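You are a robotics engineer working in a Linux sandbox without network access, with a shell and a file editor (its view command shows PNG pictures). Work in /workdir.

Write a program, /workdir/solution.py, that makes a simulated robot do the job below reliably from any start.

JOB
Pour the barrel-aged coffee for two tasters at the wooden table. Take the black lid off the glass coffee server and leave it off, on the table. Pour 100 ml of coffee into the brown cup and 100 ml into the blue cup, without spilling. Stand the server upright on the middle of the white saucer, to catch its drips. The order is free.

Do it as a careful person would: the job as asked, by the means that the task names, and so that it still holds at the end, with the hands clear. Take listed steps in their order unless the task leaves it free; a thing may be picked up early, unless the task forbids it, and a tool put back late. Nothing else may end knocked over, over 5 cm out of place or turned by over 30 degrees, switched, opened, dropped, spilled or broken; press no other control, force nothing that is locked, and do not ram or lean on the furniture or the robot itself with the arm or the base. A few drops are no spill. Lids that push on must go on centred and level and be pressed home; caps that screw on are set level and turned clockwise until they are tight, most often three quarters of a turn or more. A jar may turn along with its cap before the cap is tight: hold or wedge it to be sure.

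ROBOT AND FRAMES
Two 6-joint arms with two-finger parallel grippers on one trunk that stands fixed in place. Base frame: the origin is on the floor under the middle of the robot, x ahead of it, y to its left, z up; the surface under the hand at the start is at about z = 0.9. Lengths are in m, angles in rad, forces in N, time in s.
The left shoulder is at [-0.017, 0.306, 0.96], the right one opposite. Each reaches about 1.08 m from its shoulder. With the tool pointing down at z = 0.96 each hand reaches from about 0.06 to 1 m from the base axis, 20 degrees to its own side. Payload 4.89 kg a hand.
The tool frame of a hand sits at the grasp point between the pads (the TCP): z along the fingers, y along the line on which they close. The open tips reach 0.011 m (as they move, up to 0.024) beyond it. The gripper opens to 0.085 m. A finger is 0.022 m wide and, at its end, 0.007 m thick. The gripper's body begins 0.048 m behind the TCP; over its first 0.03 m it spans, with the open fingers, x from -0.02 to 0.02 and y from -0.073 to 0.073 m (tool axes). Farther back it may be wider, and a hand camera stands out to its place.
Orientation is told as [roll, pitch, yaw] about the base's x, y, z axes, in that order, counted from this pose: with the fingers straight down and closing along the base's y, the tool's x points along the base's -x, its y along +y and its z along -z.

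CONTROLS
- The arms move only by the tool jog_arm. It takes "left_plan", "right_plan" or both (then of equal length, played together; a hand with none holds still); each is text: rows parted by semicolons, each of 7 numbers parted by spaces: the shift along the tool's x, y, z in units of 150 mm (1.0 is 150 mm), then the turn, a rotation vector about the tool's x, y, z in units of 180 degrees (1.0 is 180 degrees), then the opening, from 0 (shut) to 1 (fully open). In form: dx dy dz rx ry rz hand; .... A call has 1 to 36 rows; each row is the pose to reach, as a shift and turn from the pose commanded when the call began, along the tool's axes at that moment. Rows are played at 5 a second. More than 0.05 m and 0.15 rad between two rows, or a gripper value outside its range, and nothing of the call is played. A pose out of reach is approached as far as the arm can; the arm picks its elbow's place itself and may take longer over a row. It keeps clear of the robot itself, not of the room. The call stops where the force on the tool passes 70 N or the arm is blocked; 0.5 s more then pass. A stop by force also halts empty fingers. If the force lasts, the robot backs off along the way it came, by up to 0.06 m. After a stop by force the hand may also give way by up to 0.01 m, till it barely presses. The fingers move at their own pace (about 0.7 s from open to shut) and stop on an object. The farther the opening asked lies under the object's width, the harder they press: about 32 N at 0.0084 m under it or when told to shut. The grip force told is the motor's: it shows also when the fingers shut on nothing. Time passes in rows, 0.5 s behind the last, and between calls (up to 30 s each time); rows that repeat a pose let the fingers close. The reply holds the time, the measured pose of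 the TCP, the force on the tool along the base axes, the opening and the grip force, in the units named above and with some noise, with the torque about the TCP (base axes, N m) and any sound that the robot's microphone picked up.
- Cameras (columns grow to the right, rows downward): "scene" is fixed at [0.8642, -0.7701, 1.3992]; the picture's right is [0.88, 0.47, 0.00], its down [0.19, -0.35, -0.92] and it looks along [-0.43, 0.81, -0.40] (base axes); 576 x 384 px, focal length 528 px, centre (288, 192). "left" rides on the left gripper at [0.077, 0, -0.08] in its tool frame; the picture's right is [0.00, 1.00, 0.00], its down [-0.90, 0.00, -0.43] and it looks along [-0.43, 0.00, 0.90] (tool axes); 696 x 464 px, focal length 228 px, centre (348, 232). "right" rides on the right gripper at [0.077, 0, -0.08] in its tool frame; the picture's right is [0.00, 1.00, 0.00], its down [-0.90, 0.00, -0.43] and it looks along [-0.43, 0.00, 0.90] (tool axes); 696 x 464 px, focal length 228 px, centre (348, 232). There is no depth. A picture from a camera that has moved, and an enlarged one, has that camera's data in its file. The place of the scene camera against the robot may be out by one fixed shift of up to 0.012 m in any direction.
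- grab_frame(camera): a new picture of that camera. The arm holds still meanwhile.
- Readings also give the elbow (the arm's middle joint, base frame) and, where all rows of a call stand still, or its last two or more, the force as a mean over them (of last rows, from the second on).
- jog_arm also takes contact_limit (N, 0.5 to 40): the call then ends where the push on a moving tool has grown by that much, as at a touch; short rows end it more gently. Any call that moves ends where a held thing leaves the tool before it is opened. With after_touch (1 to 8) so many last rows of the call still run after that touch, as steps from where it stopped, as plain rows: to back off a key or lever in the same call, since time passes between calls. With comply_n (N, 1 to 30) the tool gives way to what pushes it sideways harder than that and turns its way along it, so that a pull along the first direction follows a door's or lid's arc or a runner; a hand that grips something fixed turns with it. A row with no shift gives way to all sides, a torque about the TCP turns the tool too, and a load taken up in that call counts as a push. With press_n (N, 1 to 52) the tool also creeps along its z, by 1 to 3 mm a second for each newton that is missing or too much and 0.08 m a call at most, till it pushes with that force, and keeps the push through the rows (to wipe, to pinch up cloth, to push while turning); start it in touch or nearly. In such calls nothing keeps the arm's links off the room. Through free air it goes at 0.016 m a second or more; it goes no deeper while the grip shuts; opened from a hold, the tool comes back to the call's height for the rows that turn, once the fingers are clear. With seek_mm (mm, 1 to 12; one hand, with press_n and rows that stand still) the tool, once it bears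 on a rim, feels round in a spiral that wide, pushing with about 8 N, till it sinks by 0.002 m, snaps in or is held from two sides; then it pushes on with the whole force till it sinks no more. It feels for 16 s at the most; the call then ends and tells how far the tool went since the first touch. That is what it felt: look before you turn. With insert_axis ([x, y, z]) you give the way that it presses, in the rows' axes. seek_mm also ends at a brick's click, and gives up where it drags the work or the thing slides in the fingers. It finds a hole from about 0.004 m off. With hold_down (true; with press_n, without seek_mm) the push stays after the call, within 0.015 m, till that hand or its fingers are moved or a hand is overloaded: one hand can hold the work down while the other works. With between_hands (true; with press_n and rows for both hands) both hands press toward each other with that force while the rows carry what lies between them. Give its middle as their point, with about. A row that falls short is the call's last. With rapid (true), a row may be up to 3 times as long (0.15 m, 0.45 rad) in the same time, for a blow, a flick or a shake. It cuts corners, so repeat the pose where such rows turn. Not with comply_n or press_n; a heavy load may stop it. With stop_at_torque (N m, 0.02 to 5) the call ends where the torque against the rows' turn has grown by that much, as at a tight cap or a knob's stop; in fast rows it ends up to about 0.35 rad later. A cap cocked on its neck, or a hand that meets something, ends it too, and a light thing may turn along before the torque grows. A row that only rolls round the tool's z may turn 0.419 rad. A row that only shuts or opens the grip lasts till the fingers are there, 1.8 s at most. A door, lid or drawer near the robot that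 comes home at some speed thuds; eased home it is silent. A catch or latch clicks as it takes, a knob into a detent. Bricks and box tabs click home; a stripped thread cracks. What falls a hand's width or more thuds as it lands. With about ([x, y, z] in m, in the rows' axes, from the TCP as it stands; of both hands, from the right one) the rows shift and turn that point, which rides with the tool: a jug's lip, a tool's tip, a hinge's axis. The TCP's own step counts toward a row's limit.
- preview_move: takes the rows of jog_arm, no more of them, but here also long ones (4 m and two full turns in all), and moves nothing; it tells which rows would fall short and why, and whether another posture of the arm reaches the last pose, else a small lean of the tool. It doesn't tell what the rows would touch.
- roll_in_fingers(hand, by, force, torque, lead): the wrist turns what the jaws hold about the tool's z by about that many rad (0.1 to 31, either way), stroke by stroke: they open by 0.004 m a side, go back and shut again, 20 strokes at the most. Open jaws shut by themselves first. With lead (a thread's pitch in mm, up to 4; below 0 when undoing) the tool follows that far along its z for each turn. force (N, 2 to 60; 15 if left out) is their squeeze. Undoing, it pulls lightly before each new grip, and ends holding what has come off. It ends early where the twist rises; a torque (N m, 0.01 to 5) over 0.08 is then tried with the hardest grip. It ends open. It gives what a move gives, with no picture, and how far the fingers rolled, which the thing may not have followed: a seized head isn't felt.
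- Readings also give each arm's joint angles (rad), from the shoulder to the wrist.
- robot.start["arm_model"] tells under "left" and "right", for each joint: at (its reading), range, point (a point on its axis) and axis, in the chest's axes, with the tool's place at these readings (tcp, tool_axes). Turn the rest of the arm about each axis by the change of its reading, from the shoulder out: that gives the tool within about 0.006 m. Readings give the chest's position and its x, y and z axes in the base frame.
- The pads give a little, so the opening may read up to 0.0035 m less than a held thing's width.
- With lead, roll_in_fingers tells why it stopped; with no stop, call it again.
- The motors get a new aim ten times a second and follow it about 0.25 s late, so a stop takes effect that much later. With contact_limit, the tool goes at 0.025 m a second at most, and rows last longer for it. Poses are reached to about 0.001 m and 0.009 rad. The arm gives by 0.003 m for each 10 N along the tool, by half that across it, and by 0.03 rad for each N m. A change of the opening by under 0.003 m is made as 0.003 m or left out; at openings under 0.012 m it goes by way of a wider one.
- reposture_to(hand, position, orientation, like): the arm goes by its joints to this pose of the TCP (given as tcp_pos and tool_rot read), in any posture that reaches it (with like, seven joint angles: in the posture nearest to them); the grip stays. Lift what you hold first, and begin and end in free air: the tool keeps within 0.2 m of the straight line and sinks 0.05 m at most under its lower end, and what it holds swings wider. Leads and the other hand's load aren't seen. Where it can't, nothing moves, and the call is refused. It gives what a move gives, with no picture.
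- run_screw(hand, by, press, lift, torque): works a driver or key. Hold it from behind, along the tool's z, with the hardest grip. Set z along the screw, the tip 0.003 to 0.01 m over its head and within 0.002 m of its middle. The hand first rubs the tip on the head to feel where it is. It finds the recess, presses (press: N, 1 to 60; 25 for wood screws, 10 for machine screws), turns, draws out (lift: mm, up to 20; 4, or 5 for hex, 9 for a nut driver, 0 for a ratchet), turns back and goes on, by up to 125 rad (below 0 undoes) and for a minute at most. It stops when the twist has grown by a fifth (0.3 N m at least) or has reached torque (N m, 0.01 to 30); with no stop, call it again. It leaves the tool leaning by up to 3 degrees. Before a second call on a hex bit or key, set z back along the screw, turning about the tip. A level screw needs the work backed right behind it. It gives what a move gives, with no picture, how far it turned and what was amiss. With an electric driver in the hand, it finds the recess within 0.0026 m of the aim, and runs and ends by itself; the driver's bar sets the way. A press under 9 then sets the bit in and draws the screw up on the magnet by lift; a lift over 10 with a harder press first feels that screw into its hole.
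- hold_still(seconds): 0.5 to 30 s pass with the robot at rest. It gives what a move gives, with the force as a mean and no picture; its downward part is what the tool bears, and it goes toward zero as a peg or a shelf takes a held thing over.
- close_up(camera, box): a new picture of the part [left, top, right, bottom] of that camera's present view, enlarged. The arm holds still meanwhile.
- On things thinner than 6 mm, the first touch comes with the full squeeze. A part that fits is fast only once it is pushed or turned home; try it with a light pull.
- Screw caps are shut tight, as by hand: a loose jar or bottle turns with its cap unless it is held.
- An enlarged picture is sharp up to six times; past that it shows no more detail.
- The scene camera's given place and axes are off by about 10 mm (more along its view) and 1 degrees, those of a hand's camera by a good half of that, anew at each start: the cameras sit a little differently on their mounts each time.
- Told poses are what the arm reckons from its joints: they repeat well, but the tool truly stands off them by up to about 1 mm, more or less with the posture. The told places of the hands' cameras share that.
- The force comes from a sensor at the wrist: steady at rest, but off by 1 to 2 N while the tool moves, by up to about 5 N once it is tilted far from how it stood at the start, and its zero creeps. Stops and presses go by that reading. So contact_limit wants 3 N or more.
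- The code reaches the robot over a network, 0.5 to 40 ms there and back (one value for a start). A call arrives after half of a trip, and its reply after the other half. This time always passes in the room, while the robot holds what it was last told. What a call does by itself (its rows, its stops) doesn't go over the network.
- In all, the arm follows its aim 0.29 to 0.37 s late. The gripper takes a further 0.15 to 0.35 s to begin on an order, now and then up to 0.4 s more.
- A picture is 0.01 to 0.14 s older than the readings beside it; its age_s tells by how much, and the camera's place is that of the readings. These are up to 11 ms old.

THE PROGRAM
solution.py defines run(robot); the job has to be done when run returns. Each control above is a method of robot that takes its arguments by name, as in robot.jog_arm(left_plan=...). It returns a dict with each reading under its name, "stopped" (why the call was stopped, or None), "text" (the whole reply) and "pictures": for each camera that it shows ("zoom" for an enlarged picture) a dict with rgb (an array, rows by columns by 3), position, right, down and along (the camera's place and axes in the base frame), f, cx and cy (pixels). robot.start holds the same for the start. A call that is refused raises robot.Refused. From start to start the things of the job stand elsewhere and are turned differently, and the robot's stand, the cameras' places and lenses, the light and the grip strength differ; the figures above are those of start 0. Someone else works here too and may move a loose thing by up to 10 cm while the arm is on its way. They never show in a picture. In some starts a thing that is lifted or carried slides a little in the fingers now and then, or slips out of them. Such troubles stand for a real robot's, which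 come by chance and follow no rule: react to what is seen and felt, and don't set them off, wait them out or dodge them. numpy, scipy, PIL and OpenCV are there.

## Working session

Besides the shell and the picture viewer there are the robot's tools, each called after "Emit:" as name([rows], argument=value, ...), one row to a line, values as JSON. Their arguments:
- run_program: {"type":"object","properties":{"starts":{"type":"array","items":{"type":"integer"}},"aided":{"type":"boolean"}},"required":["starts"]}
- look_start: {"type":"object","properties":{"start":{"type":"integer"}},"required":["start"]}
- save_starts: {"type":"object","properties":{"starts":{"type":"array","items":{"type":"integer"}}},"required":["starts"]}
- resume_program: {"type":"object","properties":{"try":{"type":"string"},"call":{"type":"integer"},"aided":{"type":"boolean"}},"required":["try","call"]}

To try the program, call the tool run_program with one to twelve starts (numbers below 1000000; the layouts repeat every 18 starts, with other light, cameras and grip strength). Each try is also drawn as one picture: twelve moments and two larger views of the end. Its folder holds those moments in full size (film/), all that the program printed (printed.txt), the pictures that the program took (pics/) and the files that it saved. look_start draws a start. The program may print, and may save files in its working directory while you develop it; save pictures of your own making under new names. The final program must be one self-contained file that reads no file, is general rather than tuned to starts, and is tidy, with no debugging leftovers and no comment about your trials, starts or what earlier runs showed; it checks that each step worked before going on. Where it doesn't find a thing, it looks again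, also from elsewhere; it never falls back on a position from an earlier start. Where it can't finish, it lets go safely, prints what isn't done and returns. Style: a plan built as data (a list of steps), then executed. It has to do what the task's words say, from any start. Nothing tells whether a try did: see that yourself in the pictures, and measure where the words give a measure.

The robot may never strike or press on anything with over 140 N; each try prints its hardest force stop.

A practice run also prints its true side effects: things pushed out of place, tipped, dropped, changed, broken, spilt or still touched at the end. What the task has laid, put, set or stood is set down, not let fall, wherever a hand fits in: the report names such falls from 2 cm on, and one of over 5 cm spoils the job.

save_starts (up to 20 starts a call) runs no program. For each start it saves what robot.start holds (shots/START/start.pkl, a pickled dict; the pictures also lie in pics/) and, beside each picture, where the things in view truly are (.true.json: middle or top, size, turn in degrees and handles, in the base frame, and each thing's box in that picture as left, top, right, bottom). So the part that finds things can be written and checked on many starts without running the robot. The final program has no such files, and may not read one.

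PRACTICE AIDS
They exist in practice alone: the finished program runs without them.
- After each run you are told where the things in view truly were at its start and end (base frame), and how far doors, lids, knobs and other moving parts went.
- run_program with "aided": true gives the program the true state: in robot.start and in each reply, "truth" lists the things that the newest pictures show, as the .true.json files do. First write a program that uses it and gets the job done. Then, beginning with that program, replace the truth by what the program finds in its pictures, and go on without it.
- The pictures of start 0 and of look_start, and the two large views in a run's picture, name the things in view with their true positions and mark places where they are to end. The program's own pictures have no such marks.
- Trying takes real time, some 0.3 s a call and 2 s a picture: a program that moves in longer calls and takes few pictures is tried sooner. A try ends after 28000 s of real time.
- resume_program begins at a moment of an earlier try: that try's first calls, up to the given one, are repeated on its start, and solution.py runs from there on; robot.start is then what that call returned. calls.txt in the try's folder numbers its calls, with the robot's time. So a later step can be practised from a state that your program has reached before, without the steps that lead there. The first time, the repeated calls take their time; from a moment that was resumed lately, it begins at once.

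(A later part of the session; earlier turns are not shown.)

```bash
cd /workdir; cat src/d_body.py src/e_planning.py
```

```text
# ---------------------------------------------------------------- the robot's controls

ROW_UNITS = np.repeat([0.15, np.pi], 3)
BRISK, CALM, SLOW = np.array([0.035, 0.11]), np.array([0.02, 0.06]), np.array([0.005, 0.02])  # m and rad a row


def row_count(steps, pace):
    return np.maximum(norm(steps[..., :3]) / pace[0], norm(steps[..., 3:]) / pace[1])


class Body:
    """The robot in terms of poses, joints and views."""

    def __init__(self, robot):
        self.robot, self.readings = robot, dict(robot.start)
        self.opening = {hand: min(self.width(hand), FULL_OPENING) for hand in HANDS}
        self.mounts = {hand: np.zeros(6) for hand in HANDS}
        self.wood_colour = {}

    def call(self, control, **arguments):
        try:
            reply = getattr(self.robot, control)(**arguments)
        except self.robot.Refused as refusal:
            raise Trouble(f"{control} was refused: {refusal}") from None
        self.readings.update(reply)
        return reply

    def joints(self, hand):
        return np.delete(self.readings[f"{hand}_joint angles"], 2)

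    def wrist(self, hand):
        return 1 if self.joints(hand)[4] > 0 else -1

    def width(self, hand):
        return self.readings[f"{hand}_gripper_width"]

    def tool(self, hand):
        axes = Rotation.from_euler("xyz", self.readings[f"{hand}_tool_rot"]).as_matrix()
        return pose(self.readings[f"{hand}_tcp_pos"], axes) @ FINGERS_DOWN

    def jog(self, hand, steps, rest=2, touch=None):
        """Play steps from the commanded pose and rest at the last. Tells whether a touch ended them."""
        steps = np.concatenate([steps, np.repeat(steps[-1:], rest, 0)])
        rows = np.column_stack([steps / ROW_UNITS, np.full(len(steps), self.opening[hand] / FULL_OPENING)])
        arguments = {f"{hand}_plan": ";".join(" ".join(f"{value:.5f}" for value in row) for row in rows)}
        if touch:
            arguments["contact_limit"] = touch
        stopped = self.call("jog_arm", **arguments)["stopped"]
        if stopped and not (touch and "as much as was asked" in stopped):
            raise Trouble(stopped)
        return bool(stopped)

    def follow(self, hand, path, pace, touch=None):
        """Move through a chain of tool poses. Tells whether a touch ended the move."""
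        path = np.concatenate([self.tool(hand)[None], path])
        length = np.concatenate([[0], np.cumsum(row_count(offset(path[:-1], path[1:]), pace))])
        marks = np.linspace(0, length[-1], int(length[-1]) + 2)[1:]
        index, part = np.divmod(np.interp(marks, length, np.arange(len(path))).clip(0, len(path) - 1.0001), 1)
        rows = np.array([path[i] @ nudge(offset(path[i], path[i + 1]) * t) for i, t in zip(index.astype(int), part)])
        for chunk in np.array_split(rows, math.ceil(len(rows) / 34)):
            if self.jog(hand, offset(self.tool(hand), chunk), touch=touch):
                return True
            if norm(offset(self.tool(hand), chunk[-1])[:3]) > 0.02:
                raise Trouble(f"the {hand} arm fell short of its aim")
        return False

    def line(self, hand, target, pace=CALM, touch=None):
        return self.follow(hand, between(self.tool(hand), target, 8)[1:], pace, touch)

    def shift(self, hand, by, pace=CALM, touch=None):
        return self.line(hand, pose(by) @ self.tool(hand), pace, touch)

    def settle(self, hand, target):
        """Take out what a long move has left of error."""
        if row_count(offset(self.tool(hand), target), np.array([0.001, 0.012])) > 1:
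            self.line(hand, target)

    def rise(self, hand, most, pace=CALM):
        """Go straight up, as far as the arm reaches."""
        heights = np.linspace(0, most, 11)[1:]
        q = inverse(hand, self.wrist(hand), pose(heights[:, None] * Z) @ self.tool(hand))
        reached = np.cumprod(np.isfinite(q[:, 0])).sum()
        if reached:
            self.shift(hand, heights[reached - 1] * Z, pace)

    def grip(self, hand, opening):
        """Move the fingers and give the width at which they end."""
        self.opening[hand] = opening
        self.jog(hand, np.zeros((1, 6)), rest=4)
        return self.width(hand)

    def reposture(self, hand, q):
        tool = forward(hand, q)
        orientation = Rotation.from_matrix((tool @ FINGERS_DOWN)[:3, :3]).as_euler("xyz")
        self.call("reposture_to", hand=hand, position=tool[:3, 3].tolist(), orientation=orientation.tolist(),
                  like=np.insert(q, 2, 0).tolist())
        if np.abs(self.joints(hand) - q).max() > 0.2:
            raise Trouble(f"the {hand} wrist did not turn over")

    def look(self, hand):
        picture = self.call("grab_frame", camera=hand)["pictures"][hand]
        return View(hand, picture, self.mounts, self.width(hand), self.wood_colour.get(hand))

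    def zoom(self, view, point, radius):
        """A new, enlarged picture of the surroundings of a point that a view shows."""
        half = np.array([1.5, 1]) * max(radius * view.f / norm(point - view.eye), 39)
        middle = np.clip(view.project(point), half, 2 * view.centre - half)
        box = np.concatenate([middle - half, middle + half]).round().astype(int).tolist()
        picture = self.call("close_up", camera=view.camera, box=box)["pictures"]["zoom"]
        return View(view.camera, picture, self.mounts, None, view.wood_colour)


# ---------------------------------------------------------------- finding room and ways

TABLE_POST = (10.2, 0.0, 10.0, TABLE_Z + 0.015)  # as high as the flat things on it
POLE_POST = (0.03, 0.0, 0.05, 2.0)
SERVER_BALLS = np.array([[*(0.045 * heading(a) + 0.018 * Z), 0.019] for a in rad(np.arange(0, 360, 45))]
                        + [[0, 0, 0.05, 0.052], [0, 0, 0.09, 0.047]])
ENOUGH, AMPLE = 0.008, 0.04  # gaps to plan with
LEVEL = pose(axes=np.array([[0.0, 0, 1], [0, -1, 0], [1, 0, 0]]))  # fingers along x, camera on top
LOOK_BACK = pose(axes=np.column_stack([Y, -Z, -X]))  # an upright camera that looks along -x
STAND_OFF = 0.07  # from where a hand measures the handle
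LIP = np.array([-0.052, 0, 0.119])
POUR_TILTS = rad([0, 25, 40, 50, 60, 70, 80, 92])
LIP_HEIGHTS = TABLE_Z + np.array([0.21, 0.18, 0.145, 0.12, 0.103, 0.093, 0.09, 0.09])
AZIMUTHS = rad(np.arange(0, 360, 10))


def other(hand):
    return HANDS[hand == "left"]


def up(height):
    return pose(height * Z)


def back(distance):
    return pose(-distance * Z)


def covering(hand, q, opening, grip=None):
    """Centres and radii of the balls round an arm, and round the server if it is held with grip."""
    centres = arm_balls(hand, q, opening)
    if grip is None:
        return centres, ARM_RADII
    server = apply(forward(hand, q) @ np.linalg.inv(grip), SERVER_BALLS[:, :3])
    return np.concatenate([centres, server], -2), np.concatenate([ARM_RADII, SERVER_BALLS[:, 3]])


@dataclass
class Space:
    """What one arm has to keep clear of."""
    hand: str
    posts: np.ndarray
    centres: np.ndarray
    radii: np.ndarray
    opening: float = 0.01

    def gap(self, q, grip=None):
        """The narrowest gap for each set of joints; -1 where they are out of reach."""
        reachable = np.isfinite(q[..., 0])
        gaps = np.full(reachable.shape, -1.0)
        if reachable.any():
            centres, radii = covering(self.hand, q[reachable], self.opening, grip)
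            gaps[reachable] = np.minimum.reduce([
                post_gap(centres[:, 1:], radii[1:], self.posts),
                ball_gap(centres, radii, self.centres, self.radii) - 0.015,
                ball_gap(centres[:, 27:], radii[27:], centres[:, :17], radii[:17]),
                ball_gap(centres[:, 19:27], radii[19:27], centres[:, :7], radii[:7])])
        return gaps

    def ease(self, q, grip=None):
        """Like gap, but also small where a joint is near its limit."""
        return np.fmin(self.gap(q, grip), ENOUGH + 0.12 * (joint_room(q) - 0.1))

    def route(self, start, goal, joints, spread, grip=None):
        """A clear chain of joints from start to goal, both given as parameters of the function joints."""
        end_gaps = self.gap(joints(np.array([start, goal])), grip)
        random = np.random.default_rng(0)

        def clear(a, b, margin):
            path = np.linspace(*np.broadcast_arrays(a, b), 30, axis=-2)
            needed = np.minimum.reduce([gap - 0.003 + 0.025 * norm((path - end) / spread)
                                        for gap, end in zip(end_gaps, (start, goal))])
            q = joints(path)
            smooth = (np.abs(np.diff(q, axis=-2)) < 0.5).all((-2, -1))
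            return smooth & (self.gap(q, grip) > np.minimum(needed, margin)).all(-1)

        for margin, scale in ((0.035, 0.0), (0.035, 0.5), (0.03, 1.2), (0.012, 0.7), (0.012, 2.0)):
            count = 80 if scale else 1
            outs, ins = (end + scale * spread * random.normal(size=(count, len(start))) for end in (start, goal))
            outs, ins = outs[clear(start, outs, margin)], ins[clear(ins, goal, margin)]
            pairs = random.permutation(np.column_stack(combos(np.arange(len(outs)), np.arange(len(ins)))))[:200]
            ways = np.stack(np.broadcast_arrays(start, outs[pairs[:, 0]], ins[pairs[:, 1]], goal), 1)
            ways = ways[clear(ways[:, 1], ways[:, 2], margin)]
            if len(ways):
                way = ways[np.argmin(norm(np.diff(ways, axis=1) / spread).sum(1))]
                return joints(np.concatenate([np.linspace(a, b, 30) for a, b in zip(way, way[1:])]))
        raise NoWay(f"no clear way for the {self.hand} arm")


@dataclass(frozen=True)
class Hold:
    """A way to hold the server: an arm, its wrist's posture and the tool's pose in the server's frame."""
    hand: str
    wrist: int
    grip: np.ndarray
    cost: float = 0.0

    def joints(self, frames, before=np.eye(4)):
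        return inverse(self.hand, self.wrist, frames @ self.grip @ before)

    def ease_standing(self, space, frames):
        """How freely the hand comes to, and lifts, the server that stands at frames."""
        return space.ease(np.stack([self.joints(up(lift) @ frames, back(distance))
                                    for lift, distance in itertools.product((0, 0.04), (0, STAND_OFF))])).min(0)

    def linked(self, frames, others):
        """Whether the wrist gets from each of frames to each of others without passing a limit."""
        steps = self.joints(frames)[..., None, :] - self.joints(others)
        return (np.abs(steps[..., [3, 5]]) < 3).all(-1)


def hook_grip(side, pitch, slant):
    """One finger through the handle's loop and one outside it, coming from one side."""
    return (pose([0.0765, 0, 0.085]) @ turn(Y, -rad(12)) @ turn(Z, side * (np.pi / 2 + slant))
            @ turn(Y, pitch) @ LEVEL @ back(0.009))


def pinch_grip(tilt, roll):
    """The handle's flanks between the fingers, from above: enough to slide the server, not to lift it."""
    return pose([0.074, 0, 0.096]) @ turn(Y, tilt) @ FINGERS_DOWN @ turn(Z, roll) @ back(0.014)


HOOK_ANGLES = (8, 16, 23, 30), (0, 14, 28, 40)  # pitches and slants in degrees
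HOOKS = [Hold(hand, wrist, hook_grip(side, rad(pitch), rad(slant)), 0.0005 * (abs(pitch - 16) + slant))
         for hand, wrist, side, pitch, slant in itertools.product(HANDS, (1, -1), (1, -1), *HOOK_ANGLES)]
PINCHES = [Hold(hand, 1, pinch_grip(rad(tilt), roll), 0.0002 * abs(tilt))
           for hand, tilt, roll in itertools.product(HANDS, (-25, -12, 0, 12, 25), (0, np.pi))]


def pouring(cup, azimuth, tilt):
    """The server's frame while it pours into a cup, with its handle toward azimuth."""
    lip = vec(*cup[:2, 3], np.interp(tilt, POUR_TILTS, LIP_HEIGHTS)) + 0.02 * heading(azimuth)
    return pose(lip) @ turn(Z, azimuth) @ turn(Y, -np.asarray(tilt)) @ pose(-LIP)


def viewpoints(point):
    """Camera poses that look at a point, and what each costs in the picture's worth."""
    azimuth, elevation, distance, roll = combos(rad(np.arange(0, 360, 20)), rad([36, 47, 58, 69]),
                                                [0.25, 0.33, 0.43, 0.55], rad([0, 90, 180, 270]))
    cameras = (pose(point) @ turn(Z, azimuth) @ turn(Y, -elevation) @ pose(distance[:, None] * X)
               @ LOOK_BACK @ turn(Z, roll))
    return cameras, 0.06 * distance + 0.03 * np.abs(elevation - rad(50))
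```

```bash
cd /workdir; cat src/f_job.py src/g_plan.py
```

```text
# ---------------------------------------------------------------- the work

PORTION = 100  # ml
ON_SAUCER = TABLE_Z + 0.009
HOOK_OPENING, PINCH_OPENING, KNOB_OPENING = 0.019, 0.03, 0.064
LID_PLATE, LID_PLATE_DOWN = TABLE_Z + 0.118, TABLE_Z + 0.012  # its height on the server, and on the table
# Poses of the right hand from which the table is looked over: x, y, z, yaw and lean in degrees.
SURVEY = [(0.45, -0.2, 1.33, 0, 0), (0.62, -0.28, 1.26, 90, 0), (0.7, -0.1, 1.25, 160, 0),
          (0.76, -0.12, 1.27, 0, 12), (0.62, 0.02, 1.25, -90, 0)]


def apart(a, b):
    return norm(a[..., :2, 3] - b[..., :2, 3])


class Scene:
    """What is known of the table, and the moves that keep clear of it."""

    def __init__(self, robot):
        self.body = Body(robot)
        self.cups = []
        self.server = self.saucer = self.lid = self.bag = self.bare = None
        self.hold = None
        self.surveys = 0

    def server_posts(self):
        handle = apply(self.server, HANDLE[[1, 4]])[:, :2]
        return [(*self.server[:2, 3], 0.063, TABLE_Z + 0.055), (*self.server[:2, 3], 0.05, TABLE_Z + 0.128),
                (*handle[0], 0.012, TABLE_Z + 0.117), (*handle[1], 0.006, TABLE_Z + 0.09)]

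    def posts(self, without=()):
        """Upright cylinders (x, y, radius, top) round the things; without may name the server and cups."""
        posts = [TABLE_POST, POLE_POST]
        if self.bag is not None:
            posts.append((*self.bag, 0.068, TABLE_Z + 0.188))
        for index, cup in enumerate(self.cups):
            if index not in without:
                posts += [(*cup[:2, 3], 0.05, TABLE_Z + 0.06), (*cup[:2, 3], 0.074, TABLE_Z + 0.05)]
        for frame, radius in ((self.saucer, SAUCER_RADIUS), (self.lid, 0.04)):
            if frame is not None:
                posts.append((*frame[:2, 3], radius, TABLE_Z + 0.021))
        if self.server is not None and self.hold is None and "server" not in without:
            posts += self.server_posts()
        return np.array(posts)

    def space(self, hand, without=(), others=None):
        """The room for one arm; others are the joints that the other arm takes, if not its present ones."""
        q = np.reshape(self.body.joints(other(hand)) if others is None else others, (-1, 6))
        holds = self.hold is not None and self.hold.hand != hand
        centres, radii = covering(other(hand), q, self.body.width(other(hand)), self.hold.grip if holds else None)
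        return Space(hand, self.posts(without), centres.reshape(-1, 3), np.tile(radii, len(q)), self.body.opening[hand])

    def work_space(self, hand, *without):
        """The room for a hand at the server, with the other arm at rest."""
        rest = arm_balls(other(hand), REST[self.body.wrist(other(hand))], FULL_OPENING)
        return Space(hand, self.posts(("server", *without)), rest, ARM_RADII)

    def room(self, without=("server",)):
        """For each cell, how far the bare table reaches round it."""
        bare = self.bare.copy()
        for x, y, radius, _ in self.posts(without)[1:]:
            bare &= norm(GRID - (x, y)) > radius
        return ndimage.distance_transform_edt(bare) * CELL

    def travel(self, hand, goal, space=None):
        """Take an empty hand to a set of joints."""
        wrist = 1 if goal[4] > 0 else -1
        if wrist != self.body.wrist(hand):
            self.travel(hand, CROSSING[-wrist])
            self.body.reposture(hand, CROSSING[wrist])
        start = np.clip(self.body.joints(hand), JOINT_LOW + 0.01, JOINT_HIGH - 0.01)
        if np.abs(start - goal).max() > 0.02:
            lowest = min(*forward(hand, np.array([start, goal]))[:, 2, 3], TABLE_Z + 0.25) - 0.02

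            def joints(q):
                return within_range(np.where(forward(hand, q)[..., 2, 3:] > lowest, q, np.nan), wrist)

            way = (space or self.space(hand)).route(start, goal, joints, JOINT_SPREAD)
            self.body.follow(hand, forward(hand, way), BRISK)

    def park(self, hand):
        """Take an empty hand up and out of the way."""
        height = self.body.tool(hand)[2, 3]
        if height < TABLE_Z + 0.2:
            self.body.rise(hand, TABLE_Z + 0.25 - height, BRISK)
        self.travel(hand, REST[self.body.wrist(hand)])

    def survey(self):
        """Look over the table with both hands, set their cameras right and find the things."""
        body, views = self.body, []
        shift = 0.04 * heading(2.1 * self.surveys) * (self.surveys > 0)
        self.surveys += 1
        for hand in sorted(HANDS, key=lambda h: -body.tool(h)[2, 3]):
            self.park(hand)
        for hand in HANDS:
            body.opening[hand] = FULL_OPENING
            for x, y, z, yaw, lean in SURVEY:
                tool = (pose((vec(x, y, z) + shift) * MIRROR[hand]) @ turn(Y, -rad(lean))
                        @ turn(Z, rad(yaw) * MIRROR[hand][1]) @ FINGERS_DOWN)
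                q = inverse(hand, 1, tool)
                if np.isfinite(q).all():
                    self.travel(hand, q)
                    views.append(body.look(hand))
            body.wood_colour[hand] = np.median([v.wood_colour for v in views if v.camera == hand], 0)
            self.park(hand)
        self.identify(views)

    def identify(self, views):
        if self.server is None:
            calibrate(views, [(kind, standing(*xy)) for kind, count in (("cup", 2), ("saucer", 1))
                              for xy, score in search(views, kind, count, 0.008) if score > 0.4], self.body.mounts)
        server = spot(views, "server")
        if server is None:
            raise Trouble("the server is not to be seen")
        cups = []
        for _ in range(2):
            cups.append(spot(views, "cup", ~np.any([cells_near(f, 0.08) for f in [server, *cups]], 0)))
            if cups[-1] is None:
                raise Trouble("a cup is not to be seen")
        if self.cups and apart(np.array(cups), np.array(self.cups)).sum() \
                > apart(np.array(cups[::-1]), np.array(self.cups)).sum():
            cups.reverse()
        if self.saucer is not None and apart(server, self.saucer) < 0.04:
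            server = fit_outline(views, "server", up(ON_SAUCER - TABLE_Z) @ server)[0]
        else:
            self.saucer = spot(views, "saucer")
            if self.saucer is None:
                raise Trouble("the saucer is not to be seen")
        self.server, self.cups, self.bag, self.bare = server, cups, find_bag(views), bare_table(views)
        for x, y, radius, _ in self.server_posts():
            self.bare |= norm(GRID - (x, y)) < radius + 0.014

    def watch(self, hand, point, others=None, tried=()):
        """Take an empty hand to where its camera sees a point, away from the tried places, and look."""
        self.body.opening[hand] = FULL_OPENING
        space = self.space(hand, others=others)
        cameras, cost = viewpoints(point)
        q = inverse(hand, self.body.wrist(hand), cameras @ np.linalg.inv(CAMERA_MOUNT))
        ease = space.ease(q)
        q, eyes, cost, ease = (a[ease > 0.025] for a in (q, cameras[:, :3, 3], cost, ease))
        sight, width = np.linspace(eyes, point, 12, axis=1)[:, :-1], np.full(11, 0.025)
        tall = space.posts[(space.posts[:, 3] > TABLE_Z + 0.1) & (norm(space.posts[:, :2] - point[:2]) > 0.09)]
        sight_gap = np.minimum(ball_gap(sight, width, space.centres, space.radii), post_gap(sight, width, tall))
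        merit = np.minimum(ease, 0.05) + 2 * np.minimum(sight_gap, 0.01) - cost \
            - 0.002 * norm(q - self.body.joints(hand)) - sum(0.1 * (norm(eyes - eye) < 0.15) for eye in tried)
        for best in np.argsort(-merit)[:3]:
            try:
                self.travel(hand, q[best], self.space(hand))
            except NoWay:
                continue
            return self.body.look(hand)
        raise Trouble(f"the {hand} hand finds no place to look from")

    def find_again(self, hand, kind, frame, others=None, allowed=True):
        """Look at a thing, if need be from several sides. Gives its frame and the last view."""
        views = []
        for _ in range(3):
            point = frame[:3, 3] + (0.01 if kind == "saucer" else 0.05) * Z
            views.append(self.watch(hand, point, others, [v.eye for v in views]))
            found, share = fit_outline(views[-1:], kind, frame)
            if share < 0.45:
                found = spot(views, kind, cells_near(frame, 0.16) & allowed, frame[2, 3])
            if found is not None:
                return found, views[-1]
        raise Trouble(f"the {kind} is not to be seen")

    def check_server(self, hand, reaches=(0.012, 0.005, 0.002)):
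        """Measure the standing server from where the hand is."""
        frame, share = fit_outline([self.body.look(hand)], "server", self.server, reaches)
        if share < 0.25 or apart(frame, self.server) > 0.015:
            raise Trouble("the server is not where it was")
        self.server = frame


class Job(Scene):
    """The steps of the job."""

    def __init__(self, robot):
        super().__init__(robot)
        self.poured = {}
        self.dry_tilt = rad(42)

    # ------------------------------------------------------------ the lid

    def lid_ways(self, hand, server):
        """Tool poses that take the lid by its knob, and what each is worth, for the server at each frame."""
        lean, azimuth, roll = combos(rad([0, 8, 16]), AZIMUTHS[::2], (0, np.pi))
        tips = pose(vec(server[..., None, 0, 3], server[..., None, 1, 3], LID_PLATE + 0.011 * np.sin(lean)))
        tools = tips @ turn(Z, azimuth) @ turn(Y, lean) @ FINGERS_DOWN @ turn(Z, roll) @ back(0.0175)
        ease = self.work_space(hand).ease(inverse(hand, 1, np.stack([tools, up(0.05) @ tools]))).min(0)
        return tools, np.where(ease > ENOUGH, np.minimum(ease, AMPLE) - 0.06 * lean + 1, -1)

    def lid_spots(self, hand, tool):
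        """Shifts that take the lid from the server to bare spots, the best first."""
        room = self.room(without=())[::3, ::3]
        shifts = vec(*np.moveaxis(GRID[::3, ::3] - self.server[:2, 3], -1, 0), 0)
        near = (room > 0.055) & (norm(shifts) > 0.125) & (norm(shifts) < 0.35)
        shifts, room = shifts[near], room[near]
        tools = pose(shifts[:, None] * np.linspace(0, 1, 6)[:, None] + 0.03 * Z) @ tool
        ease = np.minimum(self.work_space(hand).ease(inverse(hand, 1, tools)).min(1),
                          self.space(hand).ease(inverse(hand, 1, up(LID_PLATE_DOWN - LID_PLATE + 0.03)
                                                        @ pose(shifts) @ tool)) + 0.015)
        merit = np.minimum(ease, 0.03) + 0.4 * np.minimum(room, 0.1) - 0.1 * norm(shifts)
        return shifts[[i for i in np.argsort(-merit) if ease[i] > ENOUGH]]

    def take_lid_off(self):
        body = self.body
        if self.lid is not None:
            return
        if max(self.lid_ways(hand, self.server)[1].max() for hand in HANDS) < 0:
            self.slide_server(lambda frames: np.max([self.lid_ways(h, frames)[1].max(-1) for h in HANDS], 0))
        options = [(worth - 0.003 * norm(inverse(hand, 1, tool) - REST[1]), hand, tool) for hand in HANDS
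                   for tool, worth in zip(*self.lid_ways(hand, self.server)) if worth > 0]
        options = [o[1:] for o in sorted(options, key=lambda o: -o[0])[:12]]
        hand, tool = next((o for o in options if len(self.lid_spots(*o))), (None, None))
        if hand is None:
            raise Trouble("there is no way to take the lid off")
        axis = self.server[:3, 3]
        body.opening[hand] = KNOB_OPENING
        self.travel(hand, inverse(hand, 1, up(0.05) @ tool))
        self.check_server(hand)
        tool = pose(self.server[:3, 3] - axis) @ tool
        body.line(hand, up(0.012) @ tool)
        body.settle(hand, up(0.012) @ tool)
        touched = body.line(hand, up(-0.008) @ tool, SLOW, touch=4)
        if not touched or abs(body.tool(hand)[2, 3] - tool[2, 3]) > 0.006:
            raise Trouble("the lid was not felt on the server")
        body.shift(hand, 0.004 * Z)
        if not 0.04 < body.grip(hand, 0) < 0.05:
            body.grip(hand, KNOB_OPENING)
            raise Trouble("the knob is not between the fingers")
        self.lay_lid_down(hand, body.tool(hand))

    def lay_lid_down(self, hand, taken):
        body = self.body
        shift = self.lid_spots(hand, taken)[0]
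        laid = up(LID_PLATE_DOWN - LID_PLATE) @ pose(shift) @ taken
        body.follow(hand, np.array([up(0.03) @ taken, up(0.03) @ pose(shift) @ taken, up(0.02) @ laid]), CALM)
        body.line(hand, up(-0.01) @ laid, SLOW, touch=4)
        body.grip(hand, KNOB_OPENING)
        body.rise(hand, 0.12)
        lid = pose(shift) @ self.server
        (xy, score), = search([body.look(hand)], "lid", allowed=cells_near(lid, 0.03))
        if score < 0.3:
            raise Trouble("the lid is not seen on the table")
        self.lid = standing(*xy)

    # ------------------------------------------------------------ holding the server

    def goals(self):
        """Where the server has yet to go: the cups that wait, then the saucer."""
        return [index for index in range(2) if index not in self.poured] + ["saucer"]

    def prospects(self, hold, goal):
        """For each azimuth, the upright server's frame at a goal and how freely a hold works there."""
        if goal == "saucer":
            frames = standing(*self.saucer[:2, 3], AZIMUTHS, ON_SAUCER)
            return frames, hold.ease_standing(self.work_space(hold.hand), frames)
        frames = pouring(self.cups[goal], AZIMUTHS[:, None], POUR_TILTS)
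        q = hold.joints(frames)
        smooth = (np.abs(np.diff(q, axis=1)) < 0.9).all((1, 2))
        return frames[:, 0], np.where(smooth, self.work_space(hold.hand, goal).ease(q, hold.grip).min(1), -1)

    def hook_worth(self, frames):
        """For each hook and each frame of the standing server: the goals it would serve, plus its ease."""
        worth = np.full((len(HOOKS), len(frames)), -1.0)
        for row, hold in zip(worth, HOOKS):
            taking = hold.ease_standing(self.work_space(hold.hand), frames)
            if taking.max() > ENOUGH:
                eases = np.array([np.where(hold.linked(frames, there), ease, -1).max(-1)
                                  for there, ease in (self.prospects(hold, goal) for goal in self.goals())])
                served = eases > ENOUGH
                served[-1] = served.all(0)
                tightest = np.minimum(taking, np.where(served, eases, AMPLE).min(0)).clip(max=AMPLE)
                row[:] = np.where(taking > ENOUGH, served.sum(0) + 0.1 + tightest - hold.cost, -1)
        return worth

    def reach_handle(self, hold, opening):
        """Bring the fingers round the handle and shut them."""
        body, hand = self.body, hold.hand
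        self.park(other(hand))
        body.opening[hand] = FULL_OPENING
        above = hold.joints(up(np.array([[0.06], [0.04], [0.0]])) @ self.server, back(STAND_OFF))
        self.travel(hand, above[np.argmax(np.isfinite(above[:, 0]))])
        self.check_server(hand)
        body.line(hand, self.server @ hold.grip @ back(STAND_OFF))
        self.check_server(hand, (0.006, 0.003, 0.0015))
        tool = self.server @ hold.grip
        body.grip(hand, opening)
        body.line(hand, tool @ back(0.035))
        body.settle(hand, tool @ back(0.035))
        try:
            if body.line(hand, tool, SLOW, touch=6) and norm(offset(body.tool(hand), tool)[:3]) > 0.004:
                raise Trouble("a finger met the handle")
            if not 0.007 < body.grip(hand, 0) < 0.0145:
                raise Trouble("the handle is not between the fingers")
        except Trouble:
            self.let_go(hand, opening)
            raise

    def let_go(self, hand, opening):
        self.body.grip(hand, opening)
        self.hold = None
        self.body.line(hand, self.body.tool(hand) @ back(0.05), SLOW * 2)

    def held_server(self):
        return self.body.tool(self.hold.hand) @ np.linalg.inv(self.hold.grip)

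    def check_hold(self):
        """Measure how the server sits in the hand."""
        hand = self.hold.hand
        frame, share = fit_outline([self.body.look(hand)], "server", self.held_server(),
                                   (0.012, 0.005, 0.002), IN_HAND)
        if share < 0.25:
            raise Trouble("the server is not seen in the hand")
        self.hold = replace(self.hold, grip=np.linalg.inv(frame) @ self.body.tool(hand))

    def pick_up_server(self):
        worth = self.hook_worth(self.server[None])[:, 0]
        if worth.max() < 0:
            self.slide_server(lambda frames: self.hook_worth(frames).max(0))
            worth = self.hook_worth(self.server[None])[:, 0]
        if worth.max() < 0:
            raise Trouble("no hand gets at the handle")
        hold = HOOKS[np.argmax(worth)]
        self.reach_handle(hold, HOOK_OPENING)
        self.hold = hold
        self.body.shift(hold.hand, 0.015 * Z, SLOW)
        self.body.rise(hold.hand, 0.085)
        self.check_hold()

    def stands(self, least_room):
        """Frames for the server on bare spots of the table."""
        spots = GRID[::10, ::10][self.room()[::10, ::10] > least_room]
        return standing(spots[:, :1], spots[:, 1:], AZIMUTHS[::2]).reshape(-1, 4, 4)

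    def slide_server(self, worth_of):
        """Slide and turn the standing server by its handle to where worth_of is highest."""
        start = np.array([*self.server[:2, 3], azimuth_of(self.server)])
        ends = self.stands(0.075)
        ends = ends[apart(ends, self.server) < 0.25]
        moves = np.column_stack([ends[:, :2, 3] - start[:2], wrap(np.arctan2(ends[:, 1, 0], ends[:, 0, 0]) - start[2])])
        paths = start + moves[:, None] * np.linspace(0, 1, 12)[:, None]
        room = ndimage.map_coordinates(self.room(), np.moveaxis((paths[..., :2] - GRID[0, 0]) / CELL, -1, 0), order=1)
        paths = standing(*np.moveaxis(paths[room.min(1) > np.minimum(room[:, 0] - 0.002, 0.07)], -1, 0))
        eases = np.array([np.minimum(space.ease(hold.joints(paths)).min(1),
                                     space.ease(hold.joints(paths[:, [0, -1]], back(STAND_OFF))).min(1))
                          * hold.linked(self.server, paths[:, -1]) - hold.cost
                          for hold, space in ((h, self.work_space(h.hand)) for h in PINCHES)])
        usable = np.flatnonzero(eases.max(0) > ENOUGH / 2)
        usable = usable[::len(usable) // 250 + 1]
        if not len(usable):
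            raise Trouble("the server is out of reach")
        effort = row_count(offset(self.server, paths[usable, -1]), np.array([0.1, 1.0]))
        best = usable[np.argmax(worth_of(paths[usable, -1]) + eases.max(0)[usable].clip(max=0.02) - 0.008 * effort)]
        hold = PINCHES[np.argmax(eases[:, best])]
        self.reach_handle(hold, PINCH_OPENING)
        try:
            self.body.follow(hold.hand, up(0.001) @ paths[best, 1:] @ hold.grip, SLOW * 2)
        finally:
            self.server = upright(self.body.tool(hold.hand) @ np.linalg.inv(hold.grip), TABLE_Z)
            self.let_go(hold.hand, PINCH_OPENING)
        self.check_server(hold.hand)
        self.park(hold.hand)

    def carry(self, frame):
        """Carry the server, upright, to a frame."""
        hold, now = self.hold, self.held_server()
        self.park(other(hold.hand))
        start = np.array([*now[:3, 3], azimuth_of(now)])
        swing = wrap(azimuth_of(frame) - start[3])
        lowest = min(start[2], frame[2, 3]) - 0.001

        def joints(p):
            x, y, z, azimuth = np.moveaxis(p, -1, 0)
            return np.where(p[..., 2:3] > lowest, hold.joints(standing(x, y, azimuth, z)), np.nan)

        for swing in (swing, swing - 2 * np.pi * np.sign(swing)):
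            try:
                way = self.space(hold.hand).route(start, np.array([*frame[:3, 3], start[3] + swing]), joints,
                                                  np.array([0.1, 0.1, 0.08, 0.4]), hold.grip)
            except NoWay:
                continue
            self.body.follow(hold.hand, forward(hold.hand, way), CALM)
            return
        raise NoWay("no clear way for the server")

    def hovering(self, frame):
        """The frame raised as far as the hold reaches with ease."""
        frames = up(np.array([[0.09], [0.065], [0.04]])) @ frame
        ease = self.work_space(self.hold.hand).ease(self.hold.joints(frames))
        return frames[np.argmax(np.minimum(ease, 0.02))]

    def set_down(self, frame):
        """Lower the server till it stands at frame, and take the hand away."""
        body, hand = self.body, self.hold.hand
        self.check_hold()
        tool = frame @ self.hold.grip
        body.line(hand, up(0.012) @ tool)
        body.settle(hand, up(0.012) @ tool)
        touched = body.line(hand, up(-0.01) @ tool, SLOW / 2, touch=5)
        if not touched or abs(body.tool(hand)[2, 3] - tool[2, 3]) > 0.008:
            body.rise(hand, 0.06)
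            raise Trouble("the server did not come to stand where it should")
        self.server = frame
        self.let_go(hand, HOOK_OPENING)
        self.check_server(hand)

    def stand_aside(self, worth_of):
        """Stand the held server on the bare spot where worth_of is highest."""
        hold, now = self.hold, self.held_server()
        frames = self.stands(0.085)
        frames = frames[(hold.ease_standing(self.work_space(hold.hand), frames) > 0.015) & hold.linked(now, frames)]
        frames = frames[::len(frames) // 250 + 1]
        for frame in frames[np.argsort(0.03 * apart(frames, now) - worth_of(frames))[:6]]:
            try:
                self.carry(self.hovering(frame))
            except NoWay:
                continue
            self.set_down(frame)
            self.park(hold.hand)
            return
        raise Trouble("there is no spot to stand the server on")

    def bring_server(self):
        """Carry the server over a next goal, with a new grip if that is needed. Gives the goal and the frame."""
        for _ in range(3):
            if self.hold is None:
                self.pick_up_server()
            hold, now, options = self.hold, self.held_server(), []
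            for goal in self.goals()[:-1] or ["saucer"]:
                frames, ease = self.prospects(hold, goal)
                merit = np.minimum(ease, 0.05) - 0.004 * norm(hold.joints(frames) - self.body.joints(hold.hand))
                options += [(merit[i], goal, frames[i]) for i in np.flatnonzero(ease > ENOUGH / 2)
                            if hold.linked(now, frames[i:i + 1])[0]]
            for _, goal, frame in sorted(options, key=lambda option: -option[0])[:5]:
                try:
                    self.carry(self.hovering(frame) if goal == "saucer" else frame)
                except NoWay:
                    continue
                return goal, frame
            self.stand_aside(lambda frames: self.hook_worth(frames).max(0))
        raise Trouble("no grip brings the server to where it has to go")

    # ------------------------------------------------------------ pouring and the saucer

    def pour(self):
        """Pour a portion into one of the cups that wait, while the other hand watches the level."""
        index, frame = self.bring_server()
        body, hand, azimuth = self.body, self.hold.hand, azimuth_of(frame)
        self.check_hold()
        planned = self.cups[index]
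        busy = self.hold.joints(pouring(planned, azimuth, POUR_TILTS[::2]))
        cup, view = self.find_again(other(hand), "cup", planned, busy[np.isfinite(busy[:, 0])],
                                    ~cells_near(self.cups[1 - index], 0.06))
        self.cups[index] = cup
        if apart(cup, planned) > 0.012:
            raise Trouble("the cup has been moved")

        def tools(start, end, count=20):
            return pouring(cup, azimuth, np.linspace(start, end, count)) @ self.hold.grip

        def measure():
            return coffee_in(body.zoom(view, cup[:3, 3] + 0.05 * Z, 0.06), cup)

        volume, tilt = measure(), self.dry_tilt
        try:
            body.follow(hand, tools(0, tilt), CALM * 0.7)
            while volume < PORTION - 2:
                if tilt > POUR_TILTS[-1] + 0.1:
                    raise Trouble("the server gives no more")
                flow = np.interp(tilt, rad([50, 65, 80, 90]), [17, 12.5, 8, 5])  # ml for a degree, at most
                step = rad(np.clip(0.85 * (PORTION - volume) / flow, 0.15, 3.5))
                path = tools(tilt, tilt + step, 2 + int(step / 0.015))
                tilt += step
                body.jog(hand, offset(path[0], path[1:]), rest=10)
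                volume = measure()
                if volume < 5:
                    self.dry_tilt = tilt - step
        finally:
            body.follow(hand, tools(tilt, 0), CALM)
        self.dry_tilt = tilt - rad(5)
        volume = measure()
        if volume < PORTION - 5:
            raise Trouble(f"the cup holds only {volume:.0f} ml")
        self.poured[index] = volume
        print(f"A cup holds {volume:.0f} ml.")

    def stand_on_saucer(self):
        _, frame = self.bring_server()
        hand, planned = self.hold.hand, self.saucer
        self.saucer, _ = self.find_again(other(hand), "saucer", planned,
                                         self.hold.joints(np.array([frame, self.hovering(frame)])))
        if apart(self.saucer, planned) > 0.012:
            raise Trouble("the saucer has been moved")
        self.set_down(standing(*self.saucer[:2, 3], azimuth_of(frame), ON_SAUCER))
        if apart(self.server, self.saucer) > 0.01:
            raise Trouble("the server stands off the saucer's middle")

    def clear_hands(self):
        if self.hold is not None:
            self.stand_aside(lambda frames: np.zeros(len(frames)))
        for hand in sorted(HANDS, key=lambda h: -self.body.tool(h)[2, 3]):
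            self.park(hand)

    def regroup(self):
        """After trouble: unless the server is safely in a hand, look at everything anew."""
        if self.hold is not None and self.body.width(self.hold.hand) < 0.005:
            self.let_go(self.hold.hand, HOOK_OPENING)
        if self.hold is None:
            self.survey()


# ---------------------------------------------------------------- the plan

PLAN = [
    ("find the server, the cups and the saucer", Job.regroup),
    ("take the lid off and lay it on the table", Job.take_lid_off),
    ("pour 100 ml into one cup", Job.pour),
    ("pour 100 ml into the other cup", Job.pour),
    ("stand the server on the middle of the saucer", Job.stand_on_saucer),
    ("take the hands clear", Job.clear_hands),
]
TRIES = 5


def attempt(job, name, step):
    """Do a step, after trouble again from a fresh look. Tells whether it has worked."""
    for count in range(TRIES):
        try:
            if count and step is not Job.regroup:
                job.regroup()
            step(job)
            return True
        except Trouble as trouble:
            print(f"Could not {name}: {trouble}.")
    return False


def run(robot):
    job = Job(robot)
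    for number, (name, step) in enumerate(PLAN):
        if not attempt(job, name, step):
            attempt(job, "let go safely", Job.clear_hands)
            print("Not done: " + "; ".join(name for name, _ in PLAN[number:]) + ".")
            return
    print("Done.")
```

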